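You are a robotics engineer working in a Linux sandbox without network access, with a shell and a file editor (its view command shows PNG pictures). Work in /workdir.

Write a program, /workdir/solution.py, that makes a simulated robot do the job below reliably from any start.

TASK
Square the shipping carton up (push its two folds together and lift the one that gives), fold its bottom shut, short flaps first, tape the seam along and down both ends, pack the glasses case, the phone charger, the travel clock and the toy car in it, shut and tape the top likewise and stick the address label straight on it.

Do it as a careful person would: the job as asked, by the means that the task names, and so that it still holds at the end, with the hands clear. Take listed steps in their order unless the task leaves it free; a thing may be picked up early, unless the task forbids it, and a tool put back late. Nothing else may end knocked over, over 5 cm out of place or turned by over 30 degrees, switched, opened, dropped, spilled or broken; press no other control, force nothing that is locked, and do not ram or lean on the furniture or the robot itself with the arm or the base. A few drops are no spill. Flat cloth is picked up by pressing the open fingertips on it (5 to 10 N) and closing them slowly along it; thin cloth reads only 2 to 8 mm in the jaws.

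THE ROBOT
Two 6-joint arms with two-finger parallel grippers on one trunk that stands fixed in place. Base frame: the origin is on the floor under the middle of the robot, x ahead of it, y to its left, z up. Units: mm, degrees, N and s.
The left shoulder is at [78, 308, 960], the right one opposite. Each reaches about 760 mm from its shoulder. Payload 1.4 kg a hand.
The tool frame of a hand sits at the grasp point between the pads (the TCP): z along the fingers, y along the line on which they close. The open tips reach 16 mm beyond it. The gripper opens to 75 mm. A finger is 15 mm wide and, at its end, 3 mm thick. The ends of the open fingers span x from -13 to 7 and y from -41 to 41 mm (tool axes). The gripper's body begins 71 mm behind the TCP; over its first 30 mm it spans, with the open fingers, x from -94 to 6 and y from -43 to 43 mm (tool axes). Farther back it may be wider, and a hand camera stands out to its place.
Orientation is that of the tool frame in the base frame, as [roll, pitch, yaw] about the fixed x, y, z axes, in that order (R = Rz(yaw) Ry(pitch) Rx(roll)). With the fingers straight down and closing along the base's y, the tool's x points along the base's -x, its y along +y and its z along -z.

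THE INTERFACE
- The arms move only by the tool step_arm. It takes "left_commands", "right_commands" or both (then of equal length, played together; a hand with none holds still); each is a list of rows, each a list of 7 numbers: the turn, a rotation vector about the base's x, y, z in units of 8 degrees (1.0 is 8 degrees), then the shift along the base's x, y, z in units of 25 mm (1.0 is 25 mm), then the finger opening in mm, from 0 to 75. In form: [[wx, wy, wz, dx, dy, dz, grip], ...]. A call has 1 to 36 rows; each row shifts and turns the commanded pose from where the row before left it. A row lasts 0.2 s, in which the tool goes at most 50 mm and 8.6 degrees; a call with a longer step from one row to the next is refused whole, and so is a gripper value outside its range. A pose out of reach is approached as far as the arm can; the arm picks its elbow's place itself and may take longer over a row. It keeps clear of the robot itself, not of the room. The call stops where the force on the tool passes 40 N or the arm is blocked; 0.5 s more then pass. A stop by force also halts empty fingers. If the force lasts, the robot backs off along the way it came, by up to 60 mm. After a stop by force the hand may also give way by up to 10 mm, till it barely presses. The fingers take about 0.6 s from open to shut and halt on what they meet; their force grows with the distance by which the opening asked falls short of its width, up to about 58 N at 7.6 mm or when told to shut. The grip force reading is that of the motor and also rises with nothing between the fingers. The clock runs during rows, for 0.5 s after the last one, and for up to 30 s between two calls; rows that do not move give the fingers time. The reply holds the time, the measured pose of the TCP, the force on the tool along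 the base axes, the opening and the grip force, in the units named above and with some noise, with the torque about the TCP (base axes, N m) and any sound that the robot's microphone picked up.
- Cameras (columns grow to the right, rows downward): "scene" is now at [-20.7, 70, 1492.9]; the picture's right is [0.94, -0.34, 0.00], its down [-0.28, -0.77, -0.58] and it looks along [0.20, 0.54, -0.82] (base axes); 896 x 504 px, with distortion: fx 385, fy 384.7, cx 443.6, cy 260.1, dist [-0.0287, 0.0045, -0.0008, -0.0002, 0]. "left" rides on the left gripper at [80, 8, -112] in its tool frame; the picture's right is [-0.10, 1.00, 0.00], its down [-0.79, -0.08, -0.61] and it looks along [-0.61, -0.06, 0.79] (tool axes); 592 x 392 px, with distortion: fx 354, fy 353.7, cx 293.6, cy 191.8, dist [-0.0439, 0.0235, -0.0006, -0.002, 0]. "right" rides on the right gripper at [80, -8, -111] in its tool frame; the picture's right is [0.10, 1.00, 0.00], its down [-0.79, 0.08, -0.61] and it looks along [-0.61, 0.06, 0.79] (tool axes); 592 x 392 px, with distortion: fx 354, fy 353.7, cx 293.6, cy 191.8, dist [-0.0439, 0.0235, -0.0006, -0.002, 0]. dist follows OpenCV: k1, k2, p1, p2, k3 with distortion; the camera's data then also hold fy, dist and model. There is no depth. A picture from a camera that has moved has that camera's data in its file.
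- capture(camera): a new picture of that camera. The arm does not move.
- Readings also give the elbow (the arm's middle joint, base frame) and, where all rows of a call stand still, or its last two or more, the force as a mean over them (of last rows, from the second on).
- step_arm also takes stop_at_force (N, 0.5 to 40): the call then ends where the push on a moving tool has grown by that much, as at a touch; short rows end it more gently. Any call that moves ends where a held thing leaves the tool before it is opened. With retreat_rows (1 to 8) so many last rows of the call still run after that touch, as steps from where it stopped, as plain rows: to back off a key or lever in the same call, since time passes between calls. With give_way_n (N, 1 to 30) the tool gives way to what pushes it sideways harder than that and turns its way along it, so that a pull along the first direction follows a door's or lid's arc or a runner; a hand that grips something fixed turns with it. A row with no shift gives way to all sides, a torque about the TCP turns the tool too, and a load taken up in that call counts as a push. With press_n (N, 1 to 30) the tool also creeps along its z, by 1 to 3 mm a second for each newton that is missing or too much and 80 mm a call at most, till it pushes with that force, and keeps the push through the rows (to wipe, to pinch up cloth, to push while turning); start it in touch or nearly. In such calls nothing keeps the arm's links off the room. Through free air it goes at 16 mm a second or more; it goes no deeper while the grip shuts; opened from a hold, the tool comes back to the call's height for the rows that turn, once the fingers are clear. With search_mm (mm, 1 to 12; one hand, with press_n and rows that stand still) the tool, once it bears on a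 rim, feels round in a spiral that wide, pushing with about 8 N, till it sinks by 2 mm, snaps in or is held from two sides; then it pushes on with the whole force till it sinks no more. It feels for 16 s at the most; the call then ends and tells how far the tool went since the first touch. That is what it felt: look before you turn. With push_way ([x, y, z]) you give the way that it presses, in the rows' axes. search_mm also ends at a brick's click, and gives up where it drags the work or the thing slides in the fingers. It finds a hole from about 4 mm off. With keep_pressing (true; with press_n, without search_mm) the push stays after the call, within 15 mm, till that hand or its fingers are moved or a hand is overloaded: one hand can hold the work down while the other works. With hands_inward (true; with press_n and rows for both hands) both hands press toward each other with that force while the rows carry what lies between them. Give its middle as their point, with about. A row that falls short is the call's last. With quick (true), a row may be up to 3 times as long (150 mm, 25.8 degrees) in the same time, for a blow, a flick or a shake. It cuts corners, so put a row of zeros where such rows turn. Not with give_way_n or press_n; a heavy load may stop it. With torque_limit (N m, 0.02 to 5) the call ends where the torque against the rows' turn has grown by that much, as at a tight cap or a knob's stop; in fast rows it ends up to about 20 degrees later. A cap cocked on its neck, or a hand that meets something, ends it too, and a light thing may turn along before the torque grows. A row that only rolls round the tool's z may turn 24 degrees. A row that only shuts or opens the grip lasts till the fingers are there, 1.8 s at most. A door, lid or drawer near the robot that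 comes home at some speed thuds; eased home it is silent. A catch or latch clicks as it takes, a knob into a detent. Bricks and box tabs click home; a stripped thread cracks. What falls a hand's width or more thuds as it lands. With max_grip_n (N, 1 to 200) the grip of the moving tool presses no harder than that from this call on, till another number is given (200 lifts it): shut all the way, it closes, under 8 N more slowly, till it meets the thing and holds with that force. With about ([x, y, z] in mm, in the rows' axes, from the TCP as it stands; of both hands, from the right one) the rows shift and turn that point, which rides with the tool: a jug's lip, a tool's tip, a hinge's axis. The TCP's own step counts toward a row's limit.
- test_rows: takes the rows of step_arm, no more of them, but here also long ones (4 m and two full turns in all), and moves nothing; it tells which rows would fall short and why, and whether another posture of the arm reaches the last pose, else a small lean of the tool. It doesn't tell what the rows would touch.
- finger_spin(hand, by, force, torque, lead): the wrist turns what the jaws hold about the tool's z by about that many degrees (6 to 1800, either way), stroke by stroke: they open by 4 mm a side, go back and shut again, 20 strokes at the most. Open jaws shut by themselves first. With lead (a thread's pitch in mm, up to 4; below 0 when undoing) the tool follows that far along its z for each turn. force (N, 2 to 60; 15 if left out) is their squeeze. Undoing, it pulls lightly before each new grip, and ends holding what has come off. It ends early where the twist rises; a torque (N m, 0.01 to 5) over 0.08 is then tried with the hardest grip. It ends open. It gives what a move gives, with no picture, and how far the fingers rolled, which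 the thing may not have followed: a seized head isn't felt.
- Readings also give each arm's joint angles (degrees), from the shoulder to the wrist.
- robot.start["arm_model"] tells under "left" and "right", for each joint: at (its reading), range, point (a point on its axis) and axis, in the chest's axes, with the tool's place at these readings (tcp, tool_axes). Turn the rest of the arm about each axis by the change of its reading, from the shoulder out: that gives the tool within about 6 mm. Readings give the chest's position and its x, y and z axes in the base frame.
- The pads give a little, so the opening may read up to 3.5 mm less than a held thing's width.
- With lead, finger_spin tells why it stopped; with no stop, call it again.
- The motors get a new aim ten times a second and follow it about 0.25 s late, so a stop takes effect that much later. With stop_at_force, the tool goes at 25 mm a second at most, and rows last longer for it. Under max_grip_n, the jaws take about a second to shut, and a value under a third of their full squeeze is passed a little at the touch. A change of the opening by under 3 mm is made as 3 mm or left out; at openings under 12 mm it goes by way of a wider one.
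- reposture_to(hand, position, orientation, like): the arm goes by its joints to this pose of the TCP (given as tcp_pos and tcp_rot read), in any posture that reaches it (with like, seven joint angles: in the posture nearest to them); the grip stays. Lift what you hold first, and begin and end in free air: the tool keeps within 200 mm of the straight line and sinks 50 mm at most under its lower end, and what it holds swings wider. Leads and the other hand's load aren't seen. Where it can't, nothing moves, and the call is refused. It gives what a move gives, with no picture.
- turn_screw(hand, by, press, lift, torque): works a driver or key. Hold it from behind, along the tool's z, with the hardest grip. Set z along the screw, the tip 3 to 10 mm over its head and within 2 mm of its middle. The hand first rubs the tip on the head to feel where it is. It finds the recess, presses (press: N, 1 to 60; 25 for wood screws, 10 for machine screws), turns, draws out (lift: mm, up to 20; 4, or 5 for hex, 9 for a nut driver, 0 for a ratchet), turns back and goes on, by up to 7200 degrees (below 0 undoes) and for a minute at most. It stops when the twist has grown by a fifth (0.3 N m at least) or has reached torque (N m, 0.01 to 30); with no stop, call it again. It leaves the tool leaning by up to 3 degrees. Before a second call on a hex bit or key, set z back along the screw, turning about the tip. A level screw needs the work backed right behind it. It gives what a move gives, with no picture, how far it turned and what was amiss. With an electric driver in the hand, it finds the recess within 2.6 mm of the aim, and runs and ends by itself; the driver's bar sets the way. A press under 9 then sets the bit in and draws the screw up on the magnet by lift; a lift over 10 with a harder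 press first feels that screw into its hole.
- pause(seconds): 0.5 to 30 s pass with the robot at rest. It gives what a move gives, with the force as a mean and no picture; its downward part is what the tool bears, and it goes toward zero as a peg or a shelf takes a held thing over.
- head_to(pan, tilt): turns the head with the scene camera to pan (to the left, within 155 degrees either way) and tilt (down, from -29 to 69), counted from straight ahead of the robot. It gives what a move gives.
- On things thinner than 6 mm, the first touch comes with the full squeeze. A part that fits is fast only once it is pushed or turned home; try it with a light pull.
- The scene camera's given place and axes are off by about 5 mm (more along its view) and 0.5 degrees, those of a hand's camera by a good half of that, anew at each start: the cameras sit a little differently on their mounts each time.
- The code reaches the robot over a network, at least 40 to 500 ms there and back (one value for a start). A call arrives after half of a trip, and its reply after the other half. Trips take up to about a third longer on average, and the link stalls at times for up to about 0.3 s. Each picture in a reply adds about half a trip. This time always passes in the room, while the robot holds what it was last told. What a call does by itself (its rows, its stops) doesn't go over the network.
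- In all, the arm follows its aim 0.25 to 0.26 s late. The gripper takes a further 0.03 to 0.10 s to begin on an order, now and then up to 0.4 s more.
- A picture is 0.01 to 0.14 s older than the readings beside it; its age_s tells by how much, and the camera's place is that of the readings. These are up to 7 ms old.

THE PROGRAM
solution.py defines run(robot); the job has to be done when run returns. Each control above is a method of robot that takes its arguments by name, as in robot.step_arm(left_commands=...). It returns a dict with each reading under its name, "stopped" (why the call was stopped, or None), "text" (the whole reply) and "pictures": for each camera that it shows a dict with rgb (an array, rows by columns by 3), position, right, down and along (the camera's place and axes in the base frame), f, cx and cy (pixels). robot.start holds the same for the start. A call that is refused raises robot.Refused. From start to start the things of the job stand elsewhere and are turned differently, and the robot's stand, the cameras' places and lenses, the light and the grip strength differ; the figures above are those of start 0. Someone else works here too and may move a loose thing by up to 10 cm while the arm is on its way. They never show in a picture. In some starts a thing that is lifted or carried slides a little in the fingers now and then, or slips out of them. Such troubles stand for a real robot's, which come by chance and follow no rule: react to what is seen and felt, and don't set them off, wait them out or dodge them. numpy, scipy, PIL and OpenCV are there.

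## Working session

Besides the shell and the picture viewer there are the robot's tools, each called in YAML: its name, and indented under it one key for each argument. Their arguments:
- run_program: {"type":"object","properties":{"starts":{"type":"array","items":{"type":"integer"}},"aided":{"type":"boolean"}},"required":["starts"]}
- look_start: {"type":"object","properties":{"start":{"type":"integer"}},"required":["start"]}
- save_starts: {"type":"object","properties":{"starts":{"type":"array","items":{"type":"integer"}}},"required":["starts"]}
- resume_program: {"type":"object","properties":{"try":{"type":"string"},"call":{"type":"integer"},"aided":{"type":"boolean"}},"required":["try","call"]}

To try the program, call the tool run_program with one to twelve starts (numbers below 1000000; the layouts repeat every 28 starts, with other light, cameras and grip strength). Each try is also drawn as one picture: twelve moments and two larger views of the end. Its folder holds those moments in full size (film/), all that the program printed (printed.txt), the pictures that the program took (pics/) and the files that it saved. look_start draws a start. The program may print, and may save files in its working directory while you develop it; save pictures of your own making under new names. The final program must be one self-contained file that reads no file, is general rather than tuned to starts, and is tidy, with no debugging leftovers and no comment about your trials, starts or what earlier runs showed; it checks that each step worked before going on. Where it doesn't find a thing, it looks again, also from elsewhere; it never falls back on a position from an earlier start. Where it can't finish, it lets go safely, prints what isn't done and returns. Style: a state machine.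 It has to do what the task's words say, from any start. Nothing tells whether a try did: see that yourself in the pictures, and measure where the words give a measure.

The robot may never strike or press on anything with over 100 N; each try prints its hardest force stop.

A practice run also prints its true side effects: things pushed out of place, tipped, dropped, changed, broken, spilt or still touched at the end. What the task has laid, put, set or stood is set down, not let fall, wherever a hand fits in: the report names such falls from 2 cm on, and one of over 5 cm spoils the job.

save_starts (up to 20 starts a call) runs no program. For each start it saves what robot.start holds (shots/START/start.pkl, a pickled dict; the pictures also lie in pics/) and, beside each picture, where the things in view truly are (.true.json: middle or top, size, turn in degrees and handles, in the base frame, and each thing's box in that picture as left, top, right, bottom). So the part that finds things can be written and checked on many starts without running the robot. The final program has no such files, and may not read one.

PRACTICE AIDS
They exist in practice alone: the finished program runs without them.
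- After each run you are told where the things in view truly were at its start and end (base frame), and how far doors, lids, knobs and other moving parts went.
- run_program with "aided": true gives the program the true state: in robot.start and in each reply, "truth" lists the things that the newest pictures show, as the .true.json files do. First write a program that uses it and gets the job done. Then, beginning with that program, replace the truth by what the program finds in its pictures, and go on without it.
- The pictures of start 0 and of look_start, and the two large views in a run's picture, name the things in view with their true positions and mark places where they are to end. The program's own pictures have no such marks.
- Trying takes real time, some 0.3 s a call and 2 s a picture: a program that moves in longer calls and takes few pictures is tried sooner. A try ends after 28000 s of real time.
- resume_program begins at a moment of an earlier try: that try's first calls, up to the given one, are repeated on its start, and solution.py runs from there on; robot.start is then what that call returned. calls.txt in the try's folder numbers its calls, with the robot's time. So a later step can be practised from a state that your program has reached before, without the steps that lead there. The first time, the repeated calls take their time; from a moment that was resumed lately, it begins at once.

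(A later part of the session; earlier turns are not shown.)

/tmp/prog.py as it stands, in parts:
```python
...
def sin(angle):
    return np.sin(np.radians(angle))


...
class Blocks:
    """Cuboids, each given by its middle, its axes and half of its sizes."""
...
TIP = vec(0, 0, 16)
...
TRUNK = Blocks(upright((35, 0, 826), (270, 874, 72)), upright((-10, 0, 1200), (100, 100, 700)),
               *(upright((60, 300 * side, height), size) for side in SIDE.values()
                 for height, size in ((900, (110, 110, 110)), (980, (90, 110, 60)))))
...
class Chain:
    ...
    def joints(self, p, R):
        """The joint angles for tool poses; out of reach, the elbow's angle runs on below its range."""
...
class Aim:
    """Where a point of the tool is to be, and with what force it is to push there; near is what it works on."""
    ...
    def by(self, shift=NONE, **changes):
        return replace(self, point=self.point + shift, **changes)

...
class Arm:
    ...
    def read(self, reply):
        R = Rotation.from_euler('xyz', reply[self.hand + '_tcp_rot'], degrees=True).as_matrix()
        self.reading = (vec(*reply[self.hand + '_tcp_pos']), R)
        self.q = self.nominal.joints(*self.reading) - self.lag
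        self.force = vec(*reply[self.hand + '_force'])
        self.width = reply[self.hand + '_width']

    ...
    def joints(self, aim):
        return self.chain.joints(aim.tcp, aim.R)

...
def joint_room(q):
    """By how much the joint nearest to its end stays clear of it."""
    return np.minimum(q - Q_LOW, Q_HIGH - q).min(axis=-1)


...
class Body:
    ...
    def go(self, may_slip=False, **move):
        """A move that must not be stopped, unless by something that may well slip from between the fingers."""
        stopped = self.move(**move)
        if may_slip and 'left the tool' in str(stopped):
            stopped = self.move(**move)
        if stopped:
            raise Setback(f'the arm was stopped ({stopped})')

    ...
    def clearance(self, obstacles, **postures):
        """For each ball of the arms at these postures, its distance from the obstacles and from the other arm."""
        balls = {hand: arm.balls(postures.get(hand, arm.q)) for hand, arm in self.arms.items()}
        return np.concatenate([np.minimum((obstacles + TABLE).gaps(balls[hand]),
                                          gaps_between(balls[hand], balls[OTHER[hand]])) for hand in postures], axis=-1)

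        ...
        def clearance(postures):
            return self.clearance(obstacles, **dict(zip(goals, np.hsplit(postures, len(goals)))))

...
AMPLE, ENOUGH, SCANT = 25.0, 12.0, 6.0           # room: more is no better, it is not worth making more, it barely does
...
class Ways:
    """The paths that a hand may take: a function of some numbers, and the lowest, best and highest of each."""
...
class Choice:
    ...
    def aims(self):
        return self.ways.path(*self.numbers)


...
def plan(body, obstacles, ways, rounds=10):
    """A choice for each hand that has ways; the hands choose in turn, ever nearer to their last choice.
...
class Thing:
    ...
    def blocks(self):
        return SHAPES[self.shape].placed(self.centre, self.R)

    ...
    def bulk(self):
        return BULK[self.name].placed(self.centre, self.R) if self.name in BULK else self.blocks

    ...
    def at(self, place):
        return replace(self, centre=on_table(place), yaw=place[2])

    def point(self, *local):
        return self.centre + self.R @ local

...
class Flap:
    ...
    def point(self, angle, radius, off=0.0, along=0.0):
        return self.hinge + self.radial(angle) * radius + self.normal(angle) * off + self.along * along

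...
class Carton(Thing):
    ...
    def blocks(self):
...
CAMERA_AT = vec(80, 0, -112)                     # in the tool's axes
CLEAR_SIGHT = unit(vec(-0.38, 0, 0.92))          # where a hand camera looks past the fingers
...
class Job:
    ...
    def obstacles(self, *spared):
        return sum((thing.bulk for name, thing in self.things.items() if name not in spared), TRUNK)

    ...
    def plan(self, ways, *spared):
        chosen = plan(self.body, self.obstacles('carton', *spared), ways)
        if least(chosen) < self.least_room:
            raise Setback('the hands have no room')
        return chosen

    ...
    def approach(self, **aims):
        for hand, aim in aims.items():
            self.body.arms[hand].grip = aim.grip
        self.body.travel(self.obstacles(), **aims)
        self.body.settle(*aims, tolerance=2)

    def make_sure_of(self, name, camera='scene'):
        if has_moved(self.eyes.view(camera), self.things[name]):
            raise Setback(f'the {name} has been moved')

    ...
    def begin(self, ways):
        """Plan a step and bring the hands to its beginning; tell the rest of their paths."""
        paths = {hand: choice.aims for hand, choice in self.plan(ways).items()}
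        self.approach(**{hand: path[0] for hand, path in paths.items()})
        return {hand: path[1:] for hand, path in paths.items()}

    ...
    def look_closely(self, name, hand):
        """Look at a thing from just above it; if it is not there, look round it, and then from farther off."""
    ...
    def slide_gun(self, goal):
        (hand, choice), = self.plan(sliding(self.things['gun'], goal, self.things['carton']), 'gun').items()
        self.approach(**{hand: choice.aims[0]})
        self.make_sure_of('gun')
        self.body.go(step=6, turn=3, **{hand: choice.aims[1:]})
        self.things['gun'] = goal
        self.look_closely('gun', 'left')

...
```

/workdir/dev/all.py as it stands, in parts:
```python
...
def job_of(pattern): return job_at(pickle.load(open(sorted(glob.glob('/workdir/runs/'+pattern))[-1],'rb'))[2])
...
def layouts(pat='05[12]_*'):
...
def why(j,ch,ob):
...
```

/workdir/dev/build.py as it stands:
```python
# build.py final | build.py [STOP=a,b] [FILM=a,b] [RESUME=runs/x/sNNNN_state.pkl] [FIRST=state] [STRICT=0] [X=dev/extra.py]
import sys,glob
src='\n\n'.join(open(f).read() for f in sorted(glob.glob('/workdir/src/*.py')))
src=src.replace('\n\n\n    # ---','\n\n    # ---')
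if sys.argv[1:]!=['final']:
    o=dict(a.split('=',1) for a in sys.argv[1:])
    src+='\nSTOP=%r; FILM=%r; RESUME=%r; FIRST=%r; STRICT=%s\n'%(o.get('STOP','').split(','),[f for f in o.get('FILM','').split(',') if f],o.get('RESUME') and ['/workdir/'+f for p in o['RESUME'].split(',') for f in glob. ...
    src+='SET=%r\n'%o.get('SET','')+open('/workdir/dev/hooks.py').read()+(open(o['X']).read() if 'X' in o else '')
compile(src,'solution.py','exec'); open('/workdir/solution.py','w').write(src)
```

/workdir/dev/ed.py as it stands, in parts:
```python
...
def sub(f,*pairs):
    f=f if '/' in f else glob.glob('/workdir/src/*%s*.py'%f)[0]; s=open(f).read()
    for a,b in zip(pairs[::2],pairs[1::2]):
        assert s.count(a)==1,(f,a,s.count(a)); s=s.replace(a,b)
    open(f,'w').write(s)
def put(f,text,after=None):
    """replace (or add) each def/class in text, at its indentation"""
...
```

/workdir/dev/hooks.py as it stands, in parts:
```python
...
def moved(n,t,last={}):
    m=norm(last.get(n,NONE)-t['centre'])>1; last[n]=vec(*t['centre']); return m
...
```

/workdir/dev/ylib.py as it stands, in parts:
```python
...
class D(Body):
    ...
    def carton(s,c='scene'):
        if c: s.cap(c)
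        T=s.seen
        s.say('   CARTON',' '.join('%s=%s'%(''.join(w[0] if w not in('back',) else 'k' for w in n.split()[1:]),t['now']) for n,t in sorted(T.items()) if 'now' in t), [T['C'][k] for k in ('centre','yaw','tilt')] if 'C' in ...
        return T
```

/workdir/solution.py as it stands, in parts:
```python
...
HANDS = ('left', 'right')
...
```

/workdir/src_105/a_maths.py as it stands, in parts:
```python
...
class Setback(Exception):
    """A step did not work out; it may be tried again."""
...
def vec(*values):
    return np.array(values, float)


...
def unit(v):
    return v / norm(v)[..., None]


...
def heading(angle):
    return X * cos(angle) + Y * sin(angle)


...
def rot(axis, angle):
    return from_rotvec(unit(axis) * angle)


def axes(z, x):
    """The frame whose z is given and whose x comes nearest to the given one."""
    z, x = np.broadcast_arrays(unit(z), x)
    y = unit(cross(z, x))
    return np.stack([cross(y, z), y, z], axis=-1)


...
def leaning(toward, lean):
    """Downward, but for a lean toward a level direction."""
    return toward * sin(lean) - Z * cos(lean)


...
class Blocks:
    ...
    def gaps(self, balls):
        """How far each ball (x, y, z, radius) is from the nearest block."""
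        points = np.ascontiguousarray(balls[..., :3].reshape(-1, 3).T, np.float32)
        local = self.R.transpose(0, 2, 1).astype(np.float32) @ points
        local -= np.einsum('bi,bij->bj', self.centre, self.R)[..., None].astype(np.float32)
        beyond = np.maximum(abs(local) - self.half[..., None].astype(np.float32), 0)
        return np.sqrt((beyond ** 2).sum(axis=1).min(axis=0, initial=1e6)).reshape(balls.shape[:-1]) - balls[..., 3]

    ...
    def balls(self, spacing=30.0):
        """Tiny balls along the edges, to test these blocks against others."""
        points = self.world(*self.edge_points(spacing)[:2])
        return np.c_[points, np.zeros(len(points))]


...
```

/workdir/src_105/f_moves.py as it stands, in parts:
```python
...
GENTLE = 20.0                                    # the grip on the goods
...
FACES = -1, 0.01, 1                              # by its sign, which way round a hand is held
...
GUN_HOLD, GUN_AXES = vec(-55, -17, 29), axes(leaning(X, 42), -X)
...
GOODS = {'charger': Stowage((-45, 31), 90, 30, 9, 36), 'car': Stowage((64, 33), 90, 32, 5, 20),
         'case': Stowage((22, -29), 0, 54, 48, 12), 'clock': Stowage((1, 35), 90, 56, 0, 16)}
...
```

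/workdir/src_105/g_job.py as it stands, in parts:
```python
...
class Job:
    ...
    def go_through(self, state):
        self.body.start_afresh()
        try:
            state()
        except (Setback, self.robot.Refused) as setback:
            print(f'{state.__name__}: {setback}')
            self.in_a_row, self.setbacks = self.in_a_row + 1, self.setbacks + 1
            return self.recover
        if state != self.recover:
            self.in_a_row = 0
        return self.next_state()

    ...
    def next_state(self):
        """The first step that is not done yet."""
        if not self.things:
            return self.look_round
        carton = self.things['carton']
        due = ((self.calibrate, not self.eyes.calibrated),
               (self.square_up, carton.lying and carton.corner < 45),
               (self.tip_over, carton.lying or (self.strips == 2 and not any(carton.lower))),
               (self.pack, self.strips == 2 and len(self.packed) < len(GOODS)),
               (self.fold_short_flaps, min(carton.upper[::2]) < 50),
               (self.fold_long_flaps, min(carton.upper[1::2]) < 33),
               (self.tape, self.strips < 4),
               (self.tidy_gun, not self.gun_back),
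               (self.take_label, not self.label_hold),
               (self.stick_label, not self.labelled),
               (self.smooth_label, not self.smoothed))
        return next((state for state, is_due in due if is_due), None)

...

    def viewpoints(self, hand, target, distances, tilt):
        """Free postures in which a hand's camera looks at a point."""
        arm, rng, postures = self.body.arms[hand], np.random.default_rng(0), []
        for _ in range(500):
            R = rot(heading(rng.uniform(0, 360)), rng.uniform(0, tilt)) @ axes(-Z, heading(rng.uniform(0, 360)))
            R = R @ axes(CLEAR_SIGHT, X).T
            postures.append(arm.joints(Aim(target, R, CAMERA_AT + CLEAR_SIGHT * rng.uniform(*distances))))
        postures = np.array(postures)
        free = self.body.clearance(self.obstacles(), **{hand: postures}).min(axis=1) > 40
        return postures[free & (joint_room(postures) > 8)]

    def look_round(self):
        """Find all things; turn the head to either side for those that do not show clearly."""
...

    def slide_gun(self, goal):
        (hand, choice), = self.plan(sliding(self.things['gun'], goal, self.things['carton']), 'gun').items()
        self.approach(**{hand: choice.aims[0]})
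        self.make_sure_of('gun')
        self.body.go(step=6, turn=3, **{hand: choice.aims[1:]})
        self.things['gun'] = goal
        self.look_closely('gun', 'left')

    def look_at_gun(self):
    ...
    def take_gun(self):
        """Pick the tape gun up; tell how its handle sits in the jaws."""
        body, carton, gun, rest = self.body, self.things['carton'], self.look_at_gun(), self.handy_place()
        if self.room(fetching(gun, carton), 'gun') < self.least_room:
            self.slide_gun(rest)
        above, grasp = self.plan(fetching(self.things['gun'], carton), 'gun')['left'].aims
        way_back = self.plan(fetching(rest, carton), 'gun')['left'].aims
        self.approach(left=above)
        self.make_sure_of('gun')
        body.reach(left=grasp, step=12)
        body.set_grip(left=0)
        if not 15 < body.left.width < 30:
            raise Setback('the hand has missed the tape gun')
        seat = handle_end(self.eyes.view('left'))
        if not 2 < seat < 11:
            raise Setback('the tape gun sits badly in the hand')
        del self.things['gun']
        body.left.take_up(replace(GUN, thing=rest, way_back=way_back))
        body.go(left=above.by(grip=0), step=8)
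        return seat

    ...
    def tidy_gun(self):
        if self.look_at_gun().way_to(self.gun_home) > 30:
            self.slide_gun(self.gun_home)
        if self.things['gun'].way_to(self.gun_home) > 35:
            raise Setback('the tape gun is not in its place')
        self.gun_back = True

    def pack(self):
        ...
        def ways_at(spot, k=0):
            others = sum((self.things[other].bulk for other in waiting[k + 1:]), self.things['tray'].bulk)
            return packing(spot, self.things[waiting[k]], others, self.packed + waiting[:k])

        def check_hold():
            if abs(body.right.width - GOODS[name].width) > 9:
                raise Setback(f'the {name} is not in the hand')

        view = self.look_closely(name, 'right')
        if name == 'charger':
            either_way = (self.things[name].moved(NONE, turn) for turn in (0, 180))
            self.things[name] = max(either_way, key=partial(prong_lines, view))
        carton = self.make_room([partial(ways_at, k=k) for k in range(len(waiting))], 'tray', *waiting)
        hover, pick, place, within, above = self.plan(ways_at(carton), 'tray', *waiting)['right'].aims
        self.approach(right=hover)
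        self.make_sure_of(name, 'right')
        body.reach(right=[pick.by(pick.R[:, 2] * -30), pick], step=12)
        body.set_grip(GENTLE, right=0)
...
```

```bash
cd /workdir && sed -n 76,100p src/a_maths.py && cat > /tmp/e.py <<'E'
exec(open('/workdir/dev/ed.py').read())
put('g_job','''
    def viewpoints(self, hand, target, distances, tilt):
        """Free postures in which a hand's camera looks at a point."""
        draw = partial(np.random.default_rng(0).uniform, size=1500)
        R = rot(heading(draw(0, 360)), draw(0, tilt)) @ axes(-Z, heading(draw(0, 360))) @ axes(CLEAR_SIGHT, X).T
        postures = self.body.arms[hand].joints(Aim(target, R, CAMERA_AT + np.outer(draw(*distances), CLEAR_SIGHT)))
        postures = postures[joint_room(postures) > 8]
        free = [q for q in postures if self.body.clearance(self.obstacles(), **{hand: q}).min() > 30]
        if not free:
            raise Setback(f'the {hand} hand has nowhere to look from')
        return np.array(free)
''')
put('f_moves','''
def drawing_out(good, shift, carton):
    """Shut fingertips press on a good that the jaws cannot get round, and draw it over the tray."""
    top = vec(*good.centre[:2], good.blocks.balls(10)[:, 2].max()) - unit(shift) * 8

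    def path(lean, toward, roll):
        on = Aim(top, axes(leaning(heading(toward), lean), heading(roll)), TIP, grip=0, near=carton.blocks)
        clear = on.by(shift + Z * 40)
        return [clear, on.by(Z * 10), on.by(push=Z * -5), on.by(shift, push=unit(shift) * 2 - Z * 5), clear]

    return {'right': Ways(path, (10, 25, 50), (120, 180, 240), (0, 180, 360))}
''',after='stowed')
sub('g_job','''        view = self.look_closely(name, 'right')
        if name == 'charger':''','''        view = self.free_good(name)
        if name == 'charger':''')
put('g_job','''
    def free_good(self, name):
        """Look at a good closely; if it lies too near the trunk for the jaws, draw it out and look again."""
        view, good = self.look_closely(name, 'right'), self.things[name]
        gap = TRUNK.gaps(good.moved(Z * 40).bulk.balls(10)).min()
        if gap > AMPLE + 3 * self.in_a_row:
            return view
        self.body.go(step=5, **self.begin(drawing_out(good, X * (50 - gap), self.things['carton'])))
        self.things[name] = good.moved(X * (50 - gap))
        return self.look_closely(name, 'right')
''',after='tidy_gun')
sub('g_job','except (Setback, self.robot.Refused) as setback:','except (Setback, ValueError, self.robot.Refused) as setback:')
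E
python3 /tmp/e.py; ls runs/105_start97/ | grep pack; cat dev/hooks.py | head -80
```

```text
def rotvec(R):
    return np.degrees(Rotation.from_matrix(R).as_rotvec())


def rot(axis, angle):
    return from_rotvec(unit(axis) * angle)


def axes(z, x):
    """The frame whose z is given and whose x comes nearest to the given one."""
    z, x = np.broadcast_arrays(unit(z), x)
    y = unit(cross(z, x))
    return np.stack([cross(y, z), y, z], axis=-1)


def times(R, v):
    return (R @ v[..., None])[..., 0]


def leaning(toward, lean):
    """Downward, but for a lean toward a level direction."""
    return toward * sin(lean) - Z * cos(lean)


def wrench_of(force, lever):
s0324_pack.pkl
s0348_pack.pkl
s0376_pack.pkl
s0389_pack.pkl
s0419_pack.pkl
s0450_pack.pkl
s0464_pack.pkl
s0495_pack.pkl
# appended to the sources in development builds: logging, saving and resuming
import pickle,time,traceback,os
np.set_printoptions(precision=1,suppress=True,linewidth=220)
class Dev: truth=None; log=None; n=0; t=0; T={}; job=None; shots=None; tn={}
def say(*a):
    if Dev.log is None: Dev.log=open('log.txt','w')
    print(*[('%.1f'%x if isinstance(x,float) else x) for x in a],file=Dev.log,flush=True)
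class Spy:
    def __init__(s,robot): s.r=robot; s.start=robot.start; s.Refused=robot.Refused
    def __getattr__(s,name):
        def call(**k):
            Dev.n+=1; r=getattr(s.r,name)(**k); Dev.t=r.get('time_s',Dev.t); Dev.truth=r.get('truth')
            for t in r.get('truth') or []: n=t['name'].replace('shipping carton','C'); Dev.T[n]=t; Dev.tn[n]=Dev.n
            odd=[l[:260] for l in r['text'].split('\n') if l and not l.startswith(('taken','stops so far','time_s','chest','head p','left joints allow','right joints allow')+tuple(h+'_'+k for h in HANDS for k in ('tcp','force:','wrist','width','gripper_f','joint','elbow','mean')))]
            if odd: say('  >>',Dev.n,*odd)
            if name=='capture':
                Dev.shots=Dev.shots or open('shots.pkl','wb'); c=k['camera']
                pickle.dump((Dev.n,c,dict(r['pictures'][c],rgb=cv2.imencode('.png',np.asarray(r['pictures'][c]['rgb'],np.uint8))[1]),freeze(),r.get('truth'),[f.name for f in traceback.extract_stack()[-9:-2]],Dev.state),Dev.shots); Dev.shots.flush()
            return r
        return call
def freeze():
    j=Dev.job; return dict(arms=j.body.arms,eyes={k:v for k,v in j.eyes.__dict__.items() if k not in('robot','body')},job={k:v for k,v in j.__dict__.items() if k not in('robot','body','eyes')})
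def thaw(j,d):
    for h in HANDS: j.body.arms[h].__dict__.update(d['arms'][h].__dict__)
    j.eyes.__dict__.update(d['eyes']); j.__dict__.update(d['job']); j.gun_home=j.gun_home or d['job'].get('gun_rest')
def truth():
    T={n:t for n,t in Dev.T.items() if Dev.tn[n]==Dev.n}
    return ' '.join('%s=%.0f'%(''.join('k' if w=='back' else w[0] for w in n.split()[1:]),t['now']) for n,t in sorted(T.items()) if 'now' in t and abs(t['now'])>2.5 and abs(t['now']-90.5)>1.5 and n not in('C back wall','C left wall'))+(' C=%d,%d,%d/%d/%d'%(*T['C']['centre'],T['C']['yaw'],T['C']['tilt']) if 'C' in T else '')+''.join(' %s=%s'%(n,{k:v for k,v in t.items() if k not in('name','box','handles')}) for n,t in T.items() if 'tape' in n and 'gun' not in n)+gun_error(T)+''.join(' %s=%d,%d,%d/%d/%d'%(n.split()[1],*t['centre'],t['yaw'],t['tilt']) for n,t in T.items() if n in('glasses case','phone charger','travel clock','toy car','address label') and Dev.state in('pack','take_label','stick_label','smooth_label') and moved(n,t))
def moved(n,t,last={}):
    m=norm(last.get(n,NONE)-t['centre'])>1; last[n]=vec(*t['centre']); return m
def gun_error(T):
    a=Dev.job.body.left; t=T.get('red tape gun')
    if not t or a.load.weight<3: return ''
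    g=t; C=T.get('C'); w=heading(g['yaw']-90)*sin(g['tilt'])+Z*cos(g['tilt']); u=rot(w,-10.4)@-unit(vec(*g['handles'][0])-g['centre'])
    if not C or g['tilt']<60: return ''
    u=heading(g['yaw'])*math.sqrt(1-u[2]**2)+Z*u[2]; side=heading(g['yaw']-90); v0=cross(side,u); b=np.degrees(np.arcsin(np.clip(cos(g['tilt'])/v0[2],-1,1))); w=side*cos(b)+v0*sin(b)
    yaw=wrap(C['yaw']+45,180)-45; top=vec(*C['centre'])+heading(C['yaw']+90)*76.85*(1 if C['centre'][2]>830 else -1)+Z*52.5
    return ' R%s b%.0f y%.0f'%(((g['centre']+143*u-52*cross(w,u)-top)@rot(Z,yaw)).round().astype(int),np.degrees(np.arccos(-u[2])),g['yaw']-yaw)
_move=Body.move
def move(self,left=None,right=None,**k):
    st=[f.name for f in traceback.extract_stack()[-7:-1] if f.name!='move']; P=[[p] if isinstance(p,Aim) else list(p or []) for p in (left,right)]; left,right=P
    if max(map(len,P))>1 and 'follow' not in st and any(n in st for n in FILM):
        for i in range(max(map(len,P))):
            r=move(self,*[p and p[min(i,len(p)-1)] for p in P],**k)
            if r: break
        return r
    r=_move(self,left,right,**k)
    if 'follow' not in st and 'settle' not in st:
        say('%d %s'%(Dev.n,[n for n in st if n not in('go','reach')][-1][:4]),*['%s %d,%d,%d p%.0f w%.0f'%(a.hand[0],*a.miss().round(),norm(a.aim.push),a.width) for a,p in zip(self.arms.values(),(left,right)) if p],truth())
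        if FILM and any(n in st for n in FILM): [self.robot.capture(camera=c) for c in ('scene','right','left') if c=='scene' or c in FILM]
    return r
Body.move=move
_corr=Arm.correct; _settle=Body.settle
def corr(a): Dev.sl.append('%s%.1f'%(a.hand[0],norm(a.miss()))); _corr(a)
def settle(b,*h,**k):
    Dev.sl=[]; _settle(b,*h,**k); print(Dev.n,Dev.state,*Dev.sl,'=',*['%.1f'%norm(b.arms[x].miss()) for x in h],file=open('settle.txt','a'))
Arm.correct=corr; Body.settle=settle; Dev.state=''
_re=Body.restate
def restate(b,a):
    p=a.reading[0]; _re(b,a)
    if norm(a.reading[0]-p)>2 or a.adrift: say('  restate',a.hand[0],(a.reading[0]-p).round(),a.adrift)
Body.restate=restate
def tell(c): return '(%.0f %.0f %.1f) %s c%.0f %s'%(*c.centre[:2],c.yaw,'LS'[not c.lying],c.corner,np.round(c.upper).astype(int))
_match=match_carton
def match_carton(view,g,*a):
    c,sh=_match(view,g,*a); e=''
    if Dev.tn.get('C')==Dev.n: k=1 if any(c.lower) else 3; e='err %s %.1f'%(((c.flap(k).hinge+c.flap(k,-1).hinge)/2-Dev.T['C']['centre']).round(),c.yaw-Dev.T['C']['yaw'])
    say('  seen',Dev.n,tell(g),'->',tell(c),'%.2f'%sh,e,truth().split(' C=')[0]); return c,sh
_search=search
def search(view,t,*a,**k):
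    sc,f=_search(view,t,*a,**k)
    if Dev.n>50: say('  found',Dev.n,t.name,'%.2f'%sc,(f.centre-t.centre)[:2],'%.0f'%(f.yaw-t.yaw))
    return sc,f
_fe=fit_edges
def fit_edges(m,cues,*a,**k):
    r=_fe(m,cues,*a,**k)
    if len(cues)>5: say('  shares',*['%.0f'%(100*s) for s in np.percentile(r[1],(0,25,50))])
    return r
_sv=survey
def survey(v): r=_sv(v); say('  survey',*['%s %.2f'%(n,s) for n,(s,t) in r.items() if s<CONVINCING[n]+.06]); return r
```

```bash
cd /workdir && cat > /tmp/e.py <<'E'
exec(open('/workdir/dev/ed.py').read())
sub('g_job','size=1500)','size=(1500, 1))','np.outer(draw(*distances), CLEAR_SIGHT)','CLEAR_SIGHT * draw(*distances)')
E
python3 /tmp/e.py; cat > /tmp/t2.py <<'E'
exec(open('/workdir/dev/all.py').read())
t=time.time()
print([(n,[len(j.viewpoints(h,j.things['carton'].centre,(250,370),45)) for h in HANDS],len(j.viewpoints('left',j.things['carton'].centre+Z*50,(400,500),45))) for n,j in layouts('xxx')],time.time()-t)
E
python3 /tmp/t2.py; python3 dev/build.py RESUME='105_start97/s0376*' STOP=fold_short_flaps FILM=free_good STRICT=6 && python3 -c "import ast;ast.parse(open('solution.py').read())"
```

```text
[(1, [61, 303], 46), (2, [227, 61], 68), (3, [279, 181], 63), (4, [438, 59], 44), (5, [226, 231], 71), (6, [125, 201], 63), (7, [248, 44], 74), (8, [295, 80], 71), (9, [335, 72], 69), (10, [159, 184], 72), (11, [203, 86], 68), (12, [215, 260], 69), (13, [322, 242], 52), (14, [430, 70], 49), (15, [317, 26], 80), (16, [474, 85], 20), (17, [98, 220], 58), (18, [271, 80], 71), (19, [234, 43], 76), (20, [94, 141], 60), (21, [365, 58], 69), (22, [123, 431], 52), (23, [89, 346], 57), (24, [432, 98], 38), (25, [107, 266], 56), (27, [165, 275], 70)] 10.494288921356201
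```

resume_program:
  try: "105_start97"
  call: 376
  aided: true

```text
start 97: the program ran to its end; ended at 1436 s after 146 calls; force stops 0; side effects: none; picture: runs/106_start97/film.png
truly, at the start (base frame, mm): glasses case middle [209.0, -406.0, 762.0], turned 87.0 degrees; shipping carton inside top [389.0, 117.0, 818.0], turned -126.0 degrees; phone charger middle [293.0, -491.0, 758.0], turned 81.0 degrees; travel clock middle [303.0, -416.0, 772.0], turned 90.0 degrees; toy car middle [309.0, -338.0, 763.0], turned 88.0 degrees; address label middle [490.0, -402.0, 815.0], turned -94.0 degrees; shipping carton back bottom flap middle [265.0, 22.0, 751.0], turned to 0.0 degrees (shut 90.0, open 0.0); shipping carton back wall middle [337.0, -30.0, 751.0], turned to 178.0 degrees (shut 90.0, open 0.0); lost property tray middle [255.0, -410.0, 747.0], turned 85.0 degrees; shipping carton back top flap middle [409.0, -82.0, 751.0], turned to 0.0 degrees (shut 90.0, open 0.0); shipping carton right top flap middle [385.0, -108.0, 744.0], turned to -0.0 degrees (shut 90.0, open 0.0); shipping carton front bottom flap middle [354.0, 143.0, 742.0], turned to 0.0 degrees (shut 90.0, open 0.0); shipping carton left bottom flap middle [378.0, 170.0, 748.0], turned to 0.0 degrees (shut 90.0, open 0.0); shipping carton left wall middle [446.0, 119.0, 748.0], turned to 2.0 degrees (shut 90.0, open 0.0); shipping carton front top flap middle [497.0, 39.0, 742.0], turned to 0.0 degrees (shut 90.0, open 0.0); shipping carton left top flap middle [515.0, 69.0, 748.0], turned to 0.0 degrees (shut 90.0, open 0.0)
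truly, at the end (base frame, mm): shipping carton middle [396.0, -180.0, 792.0], turned 174.0 degrees; glasses case middle [414.0, -130.0, 765.0], turned -6.0 degrees; shipping carton inside top [404.0, -104.0, 748.0], turned 174.0 degrees; phone charger middle [353.0, -66.0, 761.0], turned 79.0 degrees; travel clock middle [406.0, -65.0, 772.0], turned 84.0 degrees; toy car middle [464.0, -73.0, 766.0], turned 73.0 degrees; address label middle [490.0, -402.0, 815.0], turned -94.0 degrees
truly, parts that move: shipping carton back bottom flap turns from 90 (shut) to 0 (open) degrees: 0 at the start, -1.6 to 90.4 on the way, 90.1 at the end; shipping carton back wall turns from 90 (shut) to 0 (open) degrees: 178 at the start, 45 to 178 on the way, 92.5 at the end; shipping carton back top flap turns from 90 (shut) to 0 (open) degrees: 0 at the start, -0.9 to 1.5 on the way, 0.4 at the end; shipping carton right top flap turns from 90 (shut) to 0 (open) degrees: -0 at the start, -1.5 to 0.8 on the way, -1.5 at the end; shipping carton front bottom flap turns from 90 (shut) to 0 (open) degrees: 0 at the start, -0.6 to 90.4 on the way, 90.1 at the end; shipping carton left bottom flap turns from 90 (shut) to 0 (open) degrees: 0 at the start, -0.4 to 165.7 on the way, 89.8 at the end; shipping carton left wall turns from 90 (shut) to 0 (open) degrees: 2 at the start, 2 to 135 on the way, 87.5 at the end; shipping carton front top flap turns from 90 (shut) to 0 (open) degrees: 0 at the start, -0.5 to 3.9 on the way, -0.5 at the end
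380 pack the hands have no room
423 pack something is in the hand's way
```

```bash
cd /workdir && cut -c1-190 runs/106_start97/log.txt | head -70
```

```text
resumed 376 pack 0.6
== pack 376 t 0 cpu 1.1
  plan r 25/25 [  0   0 180 230]
  found 380 case 0.61 [-9.3 -2.1] -1
SETBACK the hands have no room ['pack', 'free_good', 'begin', 'g', 'plan']
== recover 380 t 1096.2 cpu 1.5
382 reco l -1,-1,3 p0 w65  C=349,-113,792/135/90
384 reco r 0,0,0 p0 w75  C=349,-113,792/135/90
385 back l -4,-1,3 p0 w65  C=349,-113,792/135/90
386 back r 0,0,0 p0 w75  C=349,-113,792/135/90
  seen 388 (403 -52 -43.6) S c90 [0 0 0 0] -> (403 -52 -43.6) S c90 [0 0 0 0] 0.76 err [107. 117.   1.] -178.6 
== pack 388 t 1108.7 cpu 1.9
  plan r 25/25 [  0   0 180 230]
  restate r [-1.  2.  3.] False
  found 391 case 0.69 [-0.2 -0. ] 0
  plan r 5/5 [ 23 188 187]
393 free r 0,0,1 p0 w0  C=349,-113,792/135/90 case=209,-406,762/87/0 charger=383,-7,761/48/0 clock=303,-416,772/90/0 car=465,-75,766/42/0 label=490,-402,815/-94/0
395 free r 4,-1,4 p5 w0  C=349,-113,792/135/90
397 free r -12,1,6 p5 w0  C=349,-113,792/135/90 case=217,-405,766/87/8
399 free r 1,2,-1 p0 w0  C=349,-113,792/135/90 case=216,-405,762/87/0
  plan r 25/25 [  0   0 180 230]
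  found 402 case 0.17 [-31.9  -2.5] -2
  found 402 case 0.49 [-35.5   0.1] 180
  found 405 case 0.65 [-24.3   3. ] 179
  plan r 25/25 [  0   0 180 230]
  found 408 case 0.63 [-6.5 -2.2] -1
  plan r 7/3 [13 -9  4 17 16  0 12]
411 pack r -1,0,0 p0 w70  C=349,-113,792/135/90
412 set_ r 0,0,-1 p0 w61  C=349,-113,792/135/90
413 pack r 3,0,-1 p0 w57  C=349,-113,792/135/90 case=223,-411,838/87/5
418 pack r 2,0,0 p0 w57 rw=88 C=349,-113,792/135/90 case=399,-87,877/-44/19
419 pack r 21,3,16 p0 w57 ltf=-3 C=360,-146,794/146/91 case=418,-85,826/-46/17 charger=373,-35,762/59/1
SETBACK something is in the hand's way ['pack', 'reach', 'settle', 'settle']
== recover 423 t 1203.2 cpu 46.7
425 reco l 3,1,-3 p0 w75 ltf=-3 C=363,-153,793/148/90
427 reco r 1,0,0 p0 w57 ltf=-4 C=363,-153,792/148/90
428 back l 4,2,-5 p0 w75 ltf=-4 C=363,-153,792/148/90
429 back r 0,-2,-2 p0 w57 rw=88 C=363,-153,792/148/90
432 put_ r 0,1,9 p0 w57 rw=88 C=363,-152,792/148/90
433 put_ r 1,-1,0 p0 w70 rw=88 C=363,-152,792/148/90
  seen 435 (403 -52 -43.6) S c90 [0 0 0 0] -> (402 -81 -31.3) S c90 [0 0 0 0] 0.74 err [ 79. 137.   1.] -179.3 
== pack 435 t 1234.9 cpu 47.9
  plan r 25/25 [  0   0 180 230]
  found 439 case 0.71 [-6.3  0.6] -1
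  plan r 5/5 [ 23 188 187]
442 free r 3,-1,2 p0 w0 rw=88 C=363,-152,792/148/90 case=212,-404,762/87/0 charger=371,-41,761/61/0 car=466,-89,766/55/0
444 free r 8,-2,4 p5 w0 rw=88 C=363,-152,792/148/90
446 free r 4,-2,3 p5 w0 rw=88 C=363,-152,792/148/90
448 free r 4,1,1 p0 w0  C=363,-152,792/148/90
  plan r 25/25 [  0   0 180 230]
  found 453 case 0.13 [-21.9  -6.5] -16
  found 453 case 0.47 [-39.2  -0.4] -178
  found 456 case 0.66 [-27.6   2.6] -179
  plan r 25/25 [  0   0 180 230]
  found 459 case 0.61 [-6.6 -2.7] -0
  plan l 25/24 [ 14 -17   0   0   0] r 25/25 [5 0 0 0 0]
465 perf l 1,0,1 p0 w40 r -1,0,-1 p0 w40 rw=88 C=383,-175,792/171/90 charger=348,-69,761/84/0 car=453,-76,766/79/0
  seen 467 (393 -96 -7.1) S c90 [0 0 0 0] -> (396 -95 -7.6) S c90 [0 0 0 0] 0.79 err [ 23. 156.   1.] -178.6 
  seen 467 (402 -81 -31.3) S c90 [0 0 0 0] -> (391 -117 -22.9) S c90 [0 0 0 0] 0.40 err [ 38. 129.   1.] -193.9 
  plan r 7/2 [ 19 -10  -1  23  20   0  14]
470 pack r 0,-1,5 p0 w70 rw=88 C=383,-175,792/171/90
475 set_ r -1,0,2 p0 w63 rw=88 C=383,-175,792/171/90 case=211,-404,762/88/0
476 pack r -2,6,-13 p0 w57 rw=88 C=383,-175,792/171/90 case=216,-408,819/87/10
480 pack r 2,0,1 p0 w57  C=383,-175,792/171/90 case=413,-128,870/-9/22
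481 pack r 23,9,17 p0 w57 ltf=-4 C=404,-189,796/179/90 case=435,-119,818/-10/20 charger=354,-90,767/92/2 car=460,-82,768/87/2
485 pack r 4,2,16 p2 w54 ltf=-3 rw=88 C=401,-184,792/177/90 case=418,-122,785/-10/16 charger=358,-82,764/82/13 car=461,-79,766/84/0
486 pack r -2,-2,1 p0 w54 rw=88 C=403,-184,792/176/90 case=419,-128,812/-11/18 charger=358,-80,761/82/0 car=465,-79,766/83/0
488 pack r 2,1,16 p2 w54 rw=88 C=403,-180,792/174/90 case=424,-124,785/-10/15 charger=363,-73,764/74/13 car=468,-78,766/82/0
489 pack r 5,1,0 p0 w54 rw=88 C=401,-180,792/174/90 case=411,-122,811/-11/15 charger=358,-72,761/74/0
491 pack r 1,2,17 p2 w54 rw=88 C=395,-180,792/174/90 case=408,-121,786/-11/16 charger=354,-71,765/72/14 car=461,-78,766/82/1
```

```bash
cd /workdir && cp src_105/f_moves.py src/f_moves.py && cat > /tmp/e.py <<'E'
exec(open('/workdir/dev/ed.py').read())
put('f_moves','''
def sliding(thing, goal, carton):
    """A hand takes the lying gun by its handle, or a good by its sides, and slides it to a goal."""
    stowage = GOODS.get(thing.name)
    hold, turn, grip = (Z * 29, stowage.turn, stowage.width + 14) if stowage else (GUN_HOLD, 0, 50)

    def path(lean, aside, face):
        R = rot(Z, turn) @ axes(leaning(X, lean) + Y * sin(aside), X * np.sign(face))
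        first, last = (Aim(at.point(*hold), at.R @ R, grip=grip, near=carton.blocks) for at in (thing, goal))
        before, after = (aim.by(Z * 35 - aim.R[..., 2] * 30) for aim in (first, last))
        return [before, first, first.by(grip=0), first.by(grip=0, push=Z * 3), last.by(grip=0, push=Z * 3),
                last.by(grip=0), last, after]

    return [{hand: Ways(path, (0, 15, 42), (-25, 0, 25), FACES)} for hand in HANDS]
''')
put('g_job','''
    def free_good(self, name):
        """Look at a good closely; if it lies too near the trunk to be taken squarely, slide it out first."""
        view, good = self.look_closely(name, 'right'), self.things[name]
        gap = TRUNK.gaps(good.moved(Z * 40).bulk.balls(10)).min()
        if gap < AMPLE + 3 * self.in_a_row:
            self.slide(good.moved(X * (50 - gap)), GENTLE)
            view = self.look_closely(name, 'right')
        return view
''')
sub('g_job','''    def slide_gun(self, goal):
        (hand, choice), = self.plan(sliding(self.things['gun'], goal, self.things['carton']), 'gun').items()
        self.approach(**{hand: choice.aims[0]})
        self.make_sure_of('gun')
        self.body.go(step=6, turn=3, **{hand: choice.aims[1:]})
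        self.things['gun'] = goal
        self.look_closely('gun', 'left')
''','''    def slide(self, goal, force=200):
        name = goal.name
        (hand, choice), = self.plan(sliding(self.things[name], goal, self.things['carton']), name, 'tray').items()
        self.approach(**{hand: choice.aims[0]})
        self.make_sure_of(name, hand if name in GOODS else 'scene')
        self.body.go(step=6, turn=3, max_grip_n=force, **{hand: choice.aims[1:]})
        self.things[name] = goal
        return self.look_closely(name, hand if name in GOODS else 'left')
''','self.slide_gun(rest)','self.slide(rest)','self.slide_gun(self.gun_home)','self.slide(self.gun_home)',
'''        if gap < AMPLE + 3 * self.in_a_row:
            self.slide(good.moved(X * (50 - gap)), GENTLE)
            view = self.look_closely(name, 'right')
        return view
''','''        return self.slide(good.moved(X * (50 - gap)), GENTLE) if gap < AMPLE + 3 * self.in_a_row else view
''')
E
python3 /tmp/e.py; grep -n "slide_gun" dev/*.py; cat > /tmp/t1.py <<'E'
exec(open('/workdir/dev/all.py').read())
j=job_of('105_start97/s0495*')
ob=j.obstacles('carton','tray','case'); c=j.things['case']
for dx in (0,-4,-8):
  for w in sliding(c.moved(X*dx),c.moved(X*38),j.things['carton']):
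    ch=plan(j.body,ob,w)
    if list(ch.values())[0].balls is not None: print(why(j,ch,ob))
E
python3 /tmp/t1.py
```

```text
dev/moved.py:4:        if 'make_sure_of' not in e[5] or e[1]!='scene' or 'take_gun' in e[5] or 'slide_gun' in e[5]: continue
r[11 14  0] -3:ob6@6
r[ 7 18  0] -5:ob9@1
r[12 19  0] -7:ob6@1 14:lo5@0
```

```bash
cd /workdir && cat > /tmp/e.py <<'E'
exec(open('/workdir/dev/ed.py').read())
put('f_moves','''
def sliding(thing, goal, near):
    """A hand takes the lying gun by its handle, or a good by its sides, and slides it to a goal."""
    stowage = GOODS.get(thing.name)
    hold, turn, grip = (Z * 29, stowage.turn, stowage.width + 12) if stowage else (GUN_HOLD, 0, 50)

    def path(lean, aside, face):
        R = rot(Z, turn) @ axes(leaning(X, lean) + Y * sin(aside), X * np.sign(face))
        first, last = (Aim(at.point(*hold), at.R @ R, grip=grip, near=near) for at in (thing, goal))
        before, after = (aim.by(Z * 35 - aim.R[..., 2] * 30) for aim in (first, last))
        return [before, first, first.by(grip=0), first.by(grip=0, push=Z * 3), last.by(grip=0, push=Z * 3),
                last.by(grip=0), last, after]

    return [{hand: Ways(path, (-12, 15, 42), (-27, 0, 27), FACES)} for hand in HANDS]
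''')
put('g_job','''
    def slide(self, goal, force=200):
        """Slide the gun or a good to a goal, and look at it there."""
        name, beside = goal.name, self.things.keys() & {'carton', 'tray', *GOODS} - {goal.name}
        near = sum((self.things[other].bulk for other in beside), Blocks())
        (hand, choice), = self.plan(sliding(self.things[name], goal, near), name, *beside).items()
        self.approach(**{hand: choice.aims[0]})
        self.make_sure_of(name, hand if name in GOODS else 'scene')
        self.body.go(step=6, turn=3, max_grip_n=force, **{hand: choice.aims[1:]})
        self.things[name] = goal
        return self.look_closely(name, hand if name in GOODS else 'left')
''')
E
python3 /tmp/e.py; cat > /tmp/t1.py <<'E'
exec(open('/workdir/dev/all.py').read())
j=job_of('105_start97/s0495*')
ob=j.obstacles('carton','tray','case','clock'); c=j.things['case']
for dx in (0,-4,-8):
  for w in sliding(c.moved(X*dx),c.moved(X*38),j.things['carton'].blocks+j.things['clock'].bulk+j.things['tray'].bulk):
    ch=plan(j.body,ob,w)
    if list(ch.values())[0].balls is not None: print(why(j,ch,ob))
E
python3 /tmp/t1.py
```

```text
r[15 22  0] 2:near11@6 2:ob4@1 13:lo5@0
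r[15 25  0] -1:ob4@1 0:near11@6 15:lo5@0
r[13 20  0] -5:ob6@1 4:near11@6 13:lo5@0
```

```bash
cd /workdir && cat > /tmp/e.py <<'E'
exec(open('/workdir/dev/ed.py').read())
put('f_moves','''
def sliding(thing, goal, near):
    """A hand takes the lying gun by its handle, or a good by its sides, and slides it to a goal."""
    good = GOODS.get(thing.name)
    hold, turn, grip, leeway = (Z * 29, good.turn, good.width + 12, good.leeway) if good else (GUN_HOLD, 0, 50, 0)

    def path(lean, aside, face, off):
        R = rot(Z, turn) @ axes(leaning(X, lean) + Y * sin(aside), X * np.sign(face))
        first, last = (Aim(at.point(*hold) + heading(at.yaw + turn) * off, at.R @ R, grip=grip, near=near)
                       for at in (thing, goal))
        before, after = (aim.by(Z * 35 - aim.R[..., 2] * 30) for aim in (first, last))
        return [before, first, first.by(grip=0), first.by(grip=0, push=Z * 3), last.by(grip=0, push=Z * 3),
                last.by(grip=0), last, after]

    return [{hand: Ways(path, (-12, 15, 42), (-27, 0, 27), FACES, (-leeway, 0, leeway))} for hand in HANDS]
''')
E
python3 /tmp/e.py; python3 /tmp/t1.py;  python3 dev/build.py RESUME='105_start97/s0376*' STOP=fold_short_flaps FILM=slide STRICT=6 && python3 -c "import ast;ast.parse(open('solution.py').read())"
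```

```text
r[  4   8   0 -48] 15:ob5@1
r[  5  11   0 -48] 14:ob1@0
r[  5  14   0 -48] 14:ob1@0
```

resume_program:
  try: "105_start97"
  call: 376
  aided: true

```text
start 97: the program ran to its end; ended at 1219 s after 67 calls; force stops 0; side effects: none; picture: runs/107_start97/film.png
truly, at the start (base frame, mm): glasses case middle [209.0, -406.0, 762.0], turned 87.0 degrees; shipping carton inside top [389.0, 117.0, 818.0], turned -126.0 degrees; phone charger middle [293.0, -491.0, 758.0], turned 81.0 degrees; travel clock middle [303.0, -416.0, 772.0], turned 90.0 degrees; toy car middle [309.0, -338.0, 763.0], turned 88.0 degrees; address label middle [490.0, -402.0, 815.0], turned -94.0 degrees; shipping carton back bottom flap middle [265.0, 22.0, 751.0], turned to 0.0 degrees (shut 90.0, open 0.0); shipping carton back wall middle [337.0, -30.0, 751.0], turned to 178.0 degrees (shut 90.0, open 0.0); lost property tray middle [255.0, -410.0, 747.0], turned 85.0 degrees; shipping carton back top flap middle [409.0, -82.0, 751.0], turned to 0.0 degrees (shut 90.0, open 0.0); shipping carton right top flap middle [385.0, -108.0, 744.0], turned to -0.0 degrees (shut 90.0, open 0.0); shipping carton front bottom flap middle [354.0, 143.0, 742.0], turned to 0.0 degrees (shut 90.0, open 0.0); shipping carton left bottom flap middle [378.0, 170.0, 748.0], turned to 0.0 degrees (shut 90.0, open 0.0); shipping carton left wall middle [446.0, 119.0, 748.0], turned to 2.0 degrees (shut 90.0, open 0.0); shipping carton front top flap middle [497.0, 39.0, 742.0], turned to 0.0 degrees (shut 90.0, open 0.0); shipping carton left top flap middle [515.0, 69.0, 748.0], turned to 0.0 degrees (shut 90.0, open 0.0)
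truly, at the end (base frame, mm): shipping carton middle [351.0, -114.0, 792.0], turned 135.0 degrees; glasses case middle [386.0, -99.0, 765.0], turned 137.0 degrees; shipping carton inside top [406.0, -60.0, 748.0], turned 135.0 degrees; phone charger middle [375.0, 4.0, 761.0], turned 39.0 degrees; travel clock middle [420.0, -37.0, 772.0], turned 45.0 degrees; toy car middle [460.0, -72.0, 764.0], turned 47.0 degrees; address label middle [490.0, -402.0, 815.0], turned -94.0 degrees
truly, parts that move: shipping carton back bottom flap turns from 90 (shut) to 0 (open) degrees: 0 at the start, 0 to 90.3 on the way, 90.2 at the end; shipping carton back wall turns from 90 (shut) to 0 (open) degrees: 178 at the start, 92.5 to 178 on the way, 92.5 at the end; shipping carton back top flap turns from 90 (shut) to 0 (open) degrees: 0 at the start, 0 to 1.2 on the way, 1.2 at the end; shipping carton right top flap turns from 90 (shut) to 0 (open) degrees: -0 at the start, -0 to 0.8 on the way, 0.8 at the end; shipping carton front bottom flap turns from 90 (shut) to 0 (open) degrees: 0 at the start, 0 to 90.2 on the way, 90.2 at the end; shipping carton left bottom flap turns from 90 (shut) to 0 (open) degrees: 0 at the start, 0 to 90 on the way, 89.9 at the end; shipping carton left wall turns from 90 (shut) to 0 (open) degrees: 2 at the start, 2 to 87.5 on the way, 87.5 at the end; shipping carton front top flap turns from 90 (shut) to 0 (open) degrees: 0 at the start, 0 to 1.2 on the way, 1.2 at the end
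```

```bash
cd /workdir && cut -c1-190 runs/107_start97/log.txt | head -50
```

```text
resumed 376 pack 0.6
== pack 376 t 0 cpu 0.4
  plan r 25/25 [  0   0 180 230]
  found 381 case 0.59 [-8.6 -1.7] -1
  plan r 15/10 [  3   7   0 -48]
386 slid r 0,-1,0 p0 w66  C=349,-113,792/135/90 case=209,-406,762/87/0 charger=383,-7,761/48/0 clock=303,-416,772/90/0 car=465,-75,766/42/0 label=490,-402,815/-94/0
388 slid r 0,0,-1 p0 w55  C=349,-113,792/135/90 case=210,-406,763/88/3
390 slid r -1,1,-1 p3 w55  C=349,-113,792/135/90
392 slid r 3,0,3 p3 w55  C=349,-113,792/135/90 case=251,-406,768/89/3
394 slid r 5,-2,0 p0 w54  C=349,-113,792/135/90 case=254,-407,765/88/3
396 slid r 5,-1,0 p0 w66  C=349,-113,792/135/90 case=253,-408,762/89/0
398 slid r 2,0,1 p0 w66  C=349,-113,792/135/90
  plan r 25/25 [  0   0 180 230]
  found 401 case 0.71 [ 6.3 -1.6] 1
  plan r 14/10 [18 -8  8  8 17  1 11]
405 pack r -4,2,-2 p0 w71  C=349,-113,792/135/90 clock=307,-416,774/90/8
408 set_ r 3,-2,2 p0 w55  C=349,-113,792/135/90 case=257,-409,764/88/4 clock=306,-417,772/94/0
409 pack r 3,-1,3 p0 w55  C=349,-113,792/135/90 case=253,-403,849/88/4
412 pack r 1,2,2 p0 w55 rw=88 C=349,-113,792/135/90 case=398,-85,888/135/14
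413 pack r 3,3,2 p0 w55 rw=88 C=349,-113,792/135/90 case=400,-83,820/135/14
415 pack r 0,1,-2 p2 w54 rw=88 C=349,-113,792/135/90 case=397,-84,776/136/11
416 set_ r 0,1,-4 p2 w66 rw=88 C=349,-113,792/135/90 case=397,-85,765/136/0
417 pack r 1,2,4 p0 w66 rw=88 C=349,-113,792/135/90
  seen 420 (403 -52 -43.6) S c90 [0 0 0 0] -> (404 -51 -43.6) S c90 [0 0 0 0] 0.70 err [108. 117.   1.] -178.6 
  seen 420 (403 -52 -43.6) S c90 [0 0 0 0] -> (404 -51 -43.6) S c90 [0 0 0 0] 0.70 err [108. 117.   1.] -178.6 
== pack 420 t 1171.7 cpu 3.5
  plan r 25/25 [  0   0 180 230]
  found 424 clock 0.68 [-4.7 -2.8] 0
  plan r 24/21 [ 0 16 -2  1  0  0 14]
427 pack r -2,-1,0 p0 w70 rw=88 C=349,-113,792/135/90
429 set_ r 1,2,0 p0 w56 rw=88 C=349,-113,792/135/90 clock=306,-415,772/94/0
430 pack r 1,2,0 p0 w56  C=349,-113,792/135/90 clock=305,-416,858/94/0
433 pack r -1,1,-1 p0 w56 rw=88 C=349,-113,792/135/90 clock=421,-37,891/45/15
434 pack r -1,2,1 p0 w56 rw=88 C=349,-113,792/135/90 clock=421,-36,824/45/15
435 pack r 5,8,11 p2 w56 rw=88 C=349,-113,792/135/90 case=400,-82,771/137/14 clock=427,-30,793/45/17
436 pack r -1,3,-1 p0 w56  C=349,-113,792/135/90 case=394,-88,765/137/0 clock=426,-40,823/45/15
438 pack r -6,1,10 p2 w56 rw=88 C=351,-114,792/135/90 case=395,-89,765/137/0 charger=386,-7,761/46/0 clock=422,-40,792/46/15 car=458,-68,775/41/29
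439 set_ r -3,1,-1 p2 w67 rw=88 C=351,-114,792/135/90 case=387,-98,765/138/0 charger=375,4,761/39/0 clock=422,-35,772/47/0 car=460,-72,764/47/5
440 pack r 0,1,-1 p0 w67 rw=88 C=351,-114,792/135/90 case=386,-99,765/137/0 clock=420,-37,772/45/0
  seen 443 (404 -51 -43.6) S c90 [0 0 0 0] -> (405 -53 -43.7) S c90 [0 0 0 0] 0.69 err [108. 117.   1.] -178.7 
  seen 443 (404 -51 -43.6) S c90 [0 0 0 0] -> (405 -53 -43.7) S c90 [0 0 0 0] 0.69 err [108. 117.   1.] -178.7 
== stop fold_short_flaps 443 1218.6
```

```bash
cd /workdir && sed -i 's/X \* (50 - gap)/X * (42 - gap)/' src/g_job.py; ls shots
```

```text
0
1
10
11
12
13
14
15
16
17
18
19
2
20
21
22
23
24
25
26
27
3
4
5
6
7
8
9
```

View /workdir/start0/pics/000_scene.png

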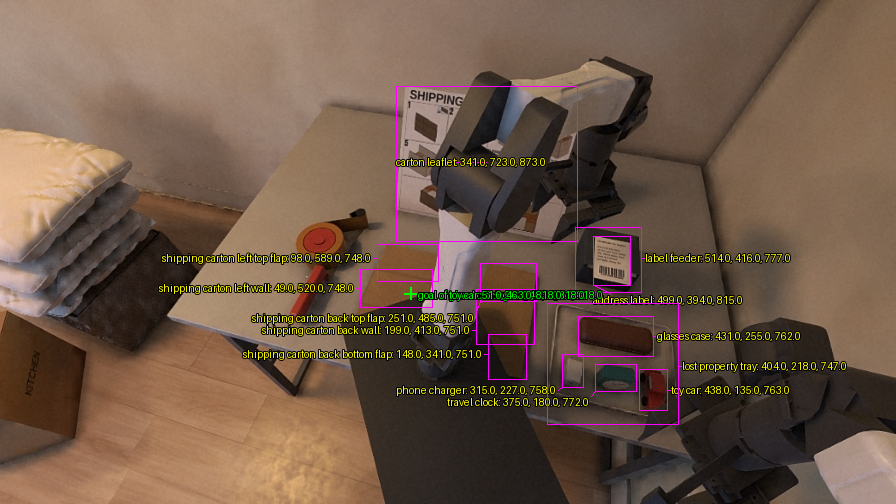

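save_starts:
  starts: [0,28,56,84]

```text
shots/0: start.pkl, pics/000_scene.true.json, pics/000_right.true.json, pics/000_left.true.json
shots/28: start.pkl, pics/000_scene.true.json, pics/000_right.true.json, pics/000_left.true.json
shots/56: start.pkl, pics/000_scene.true.json, pics/000_right.true.json, pics/000_left.true.json
shots/84: start.pkl, pics/000_scene.true.json, pics/000_right.true.json, pics/000_left.true.json
```

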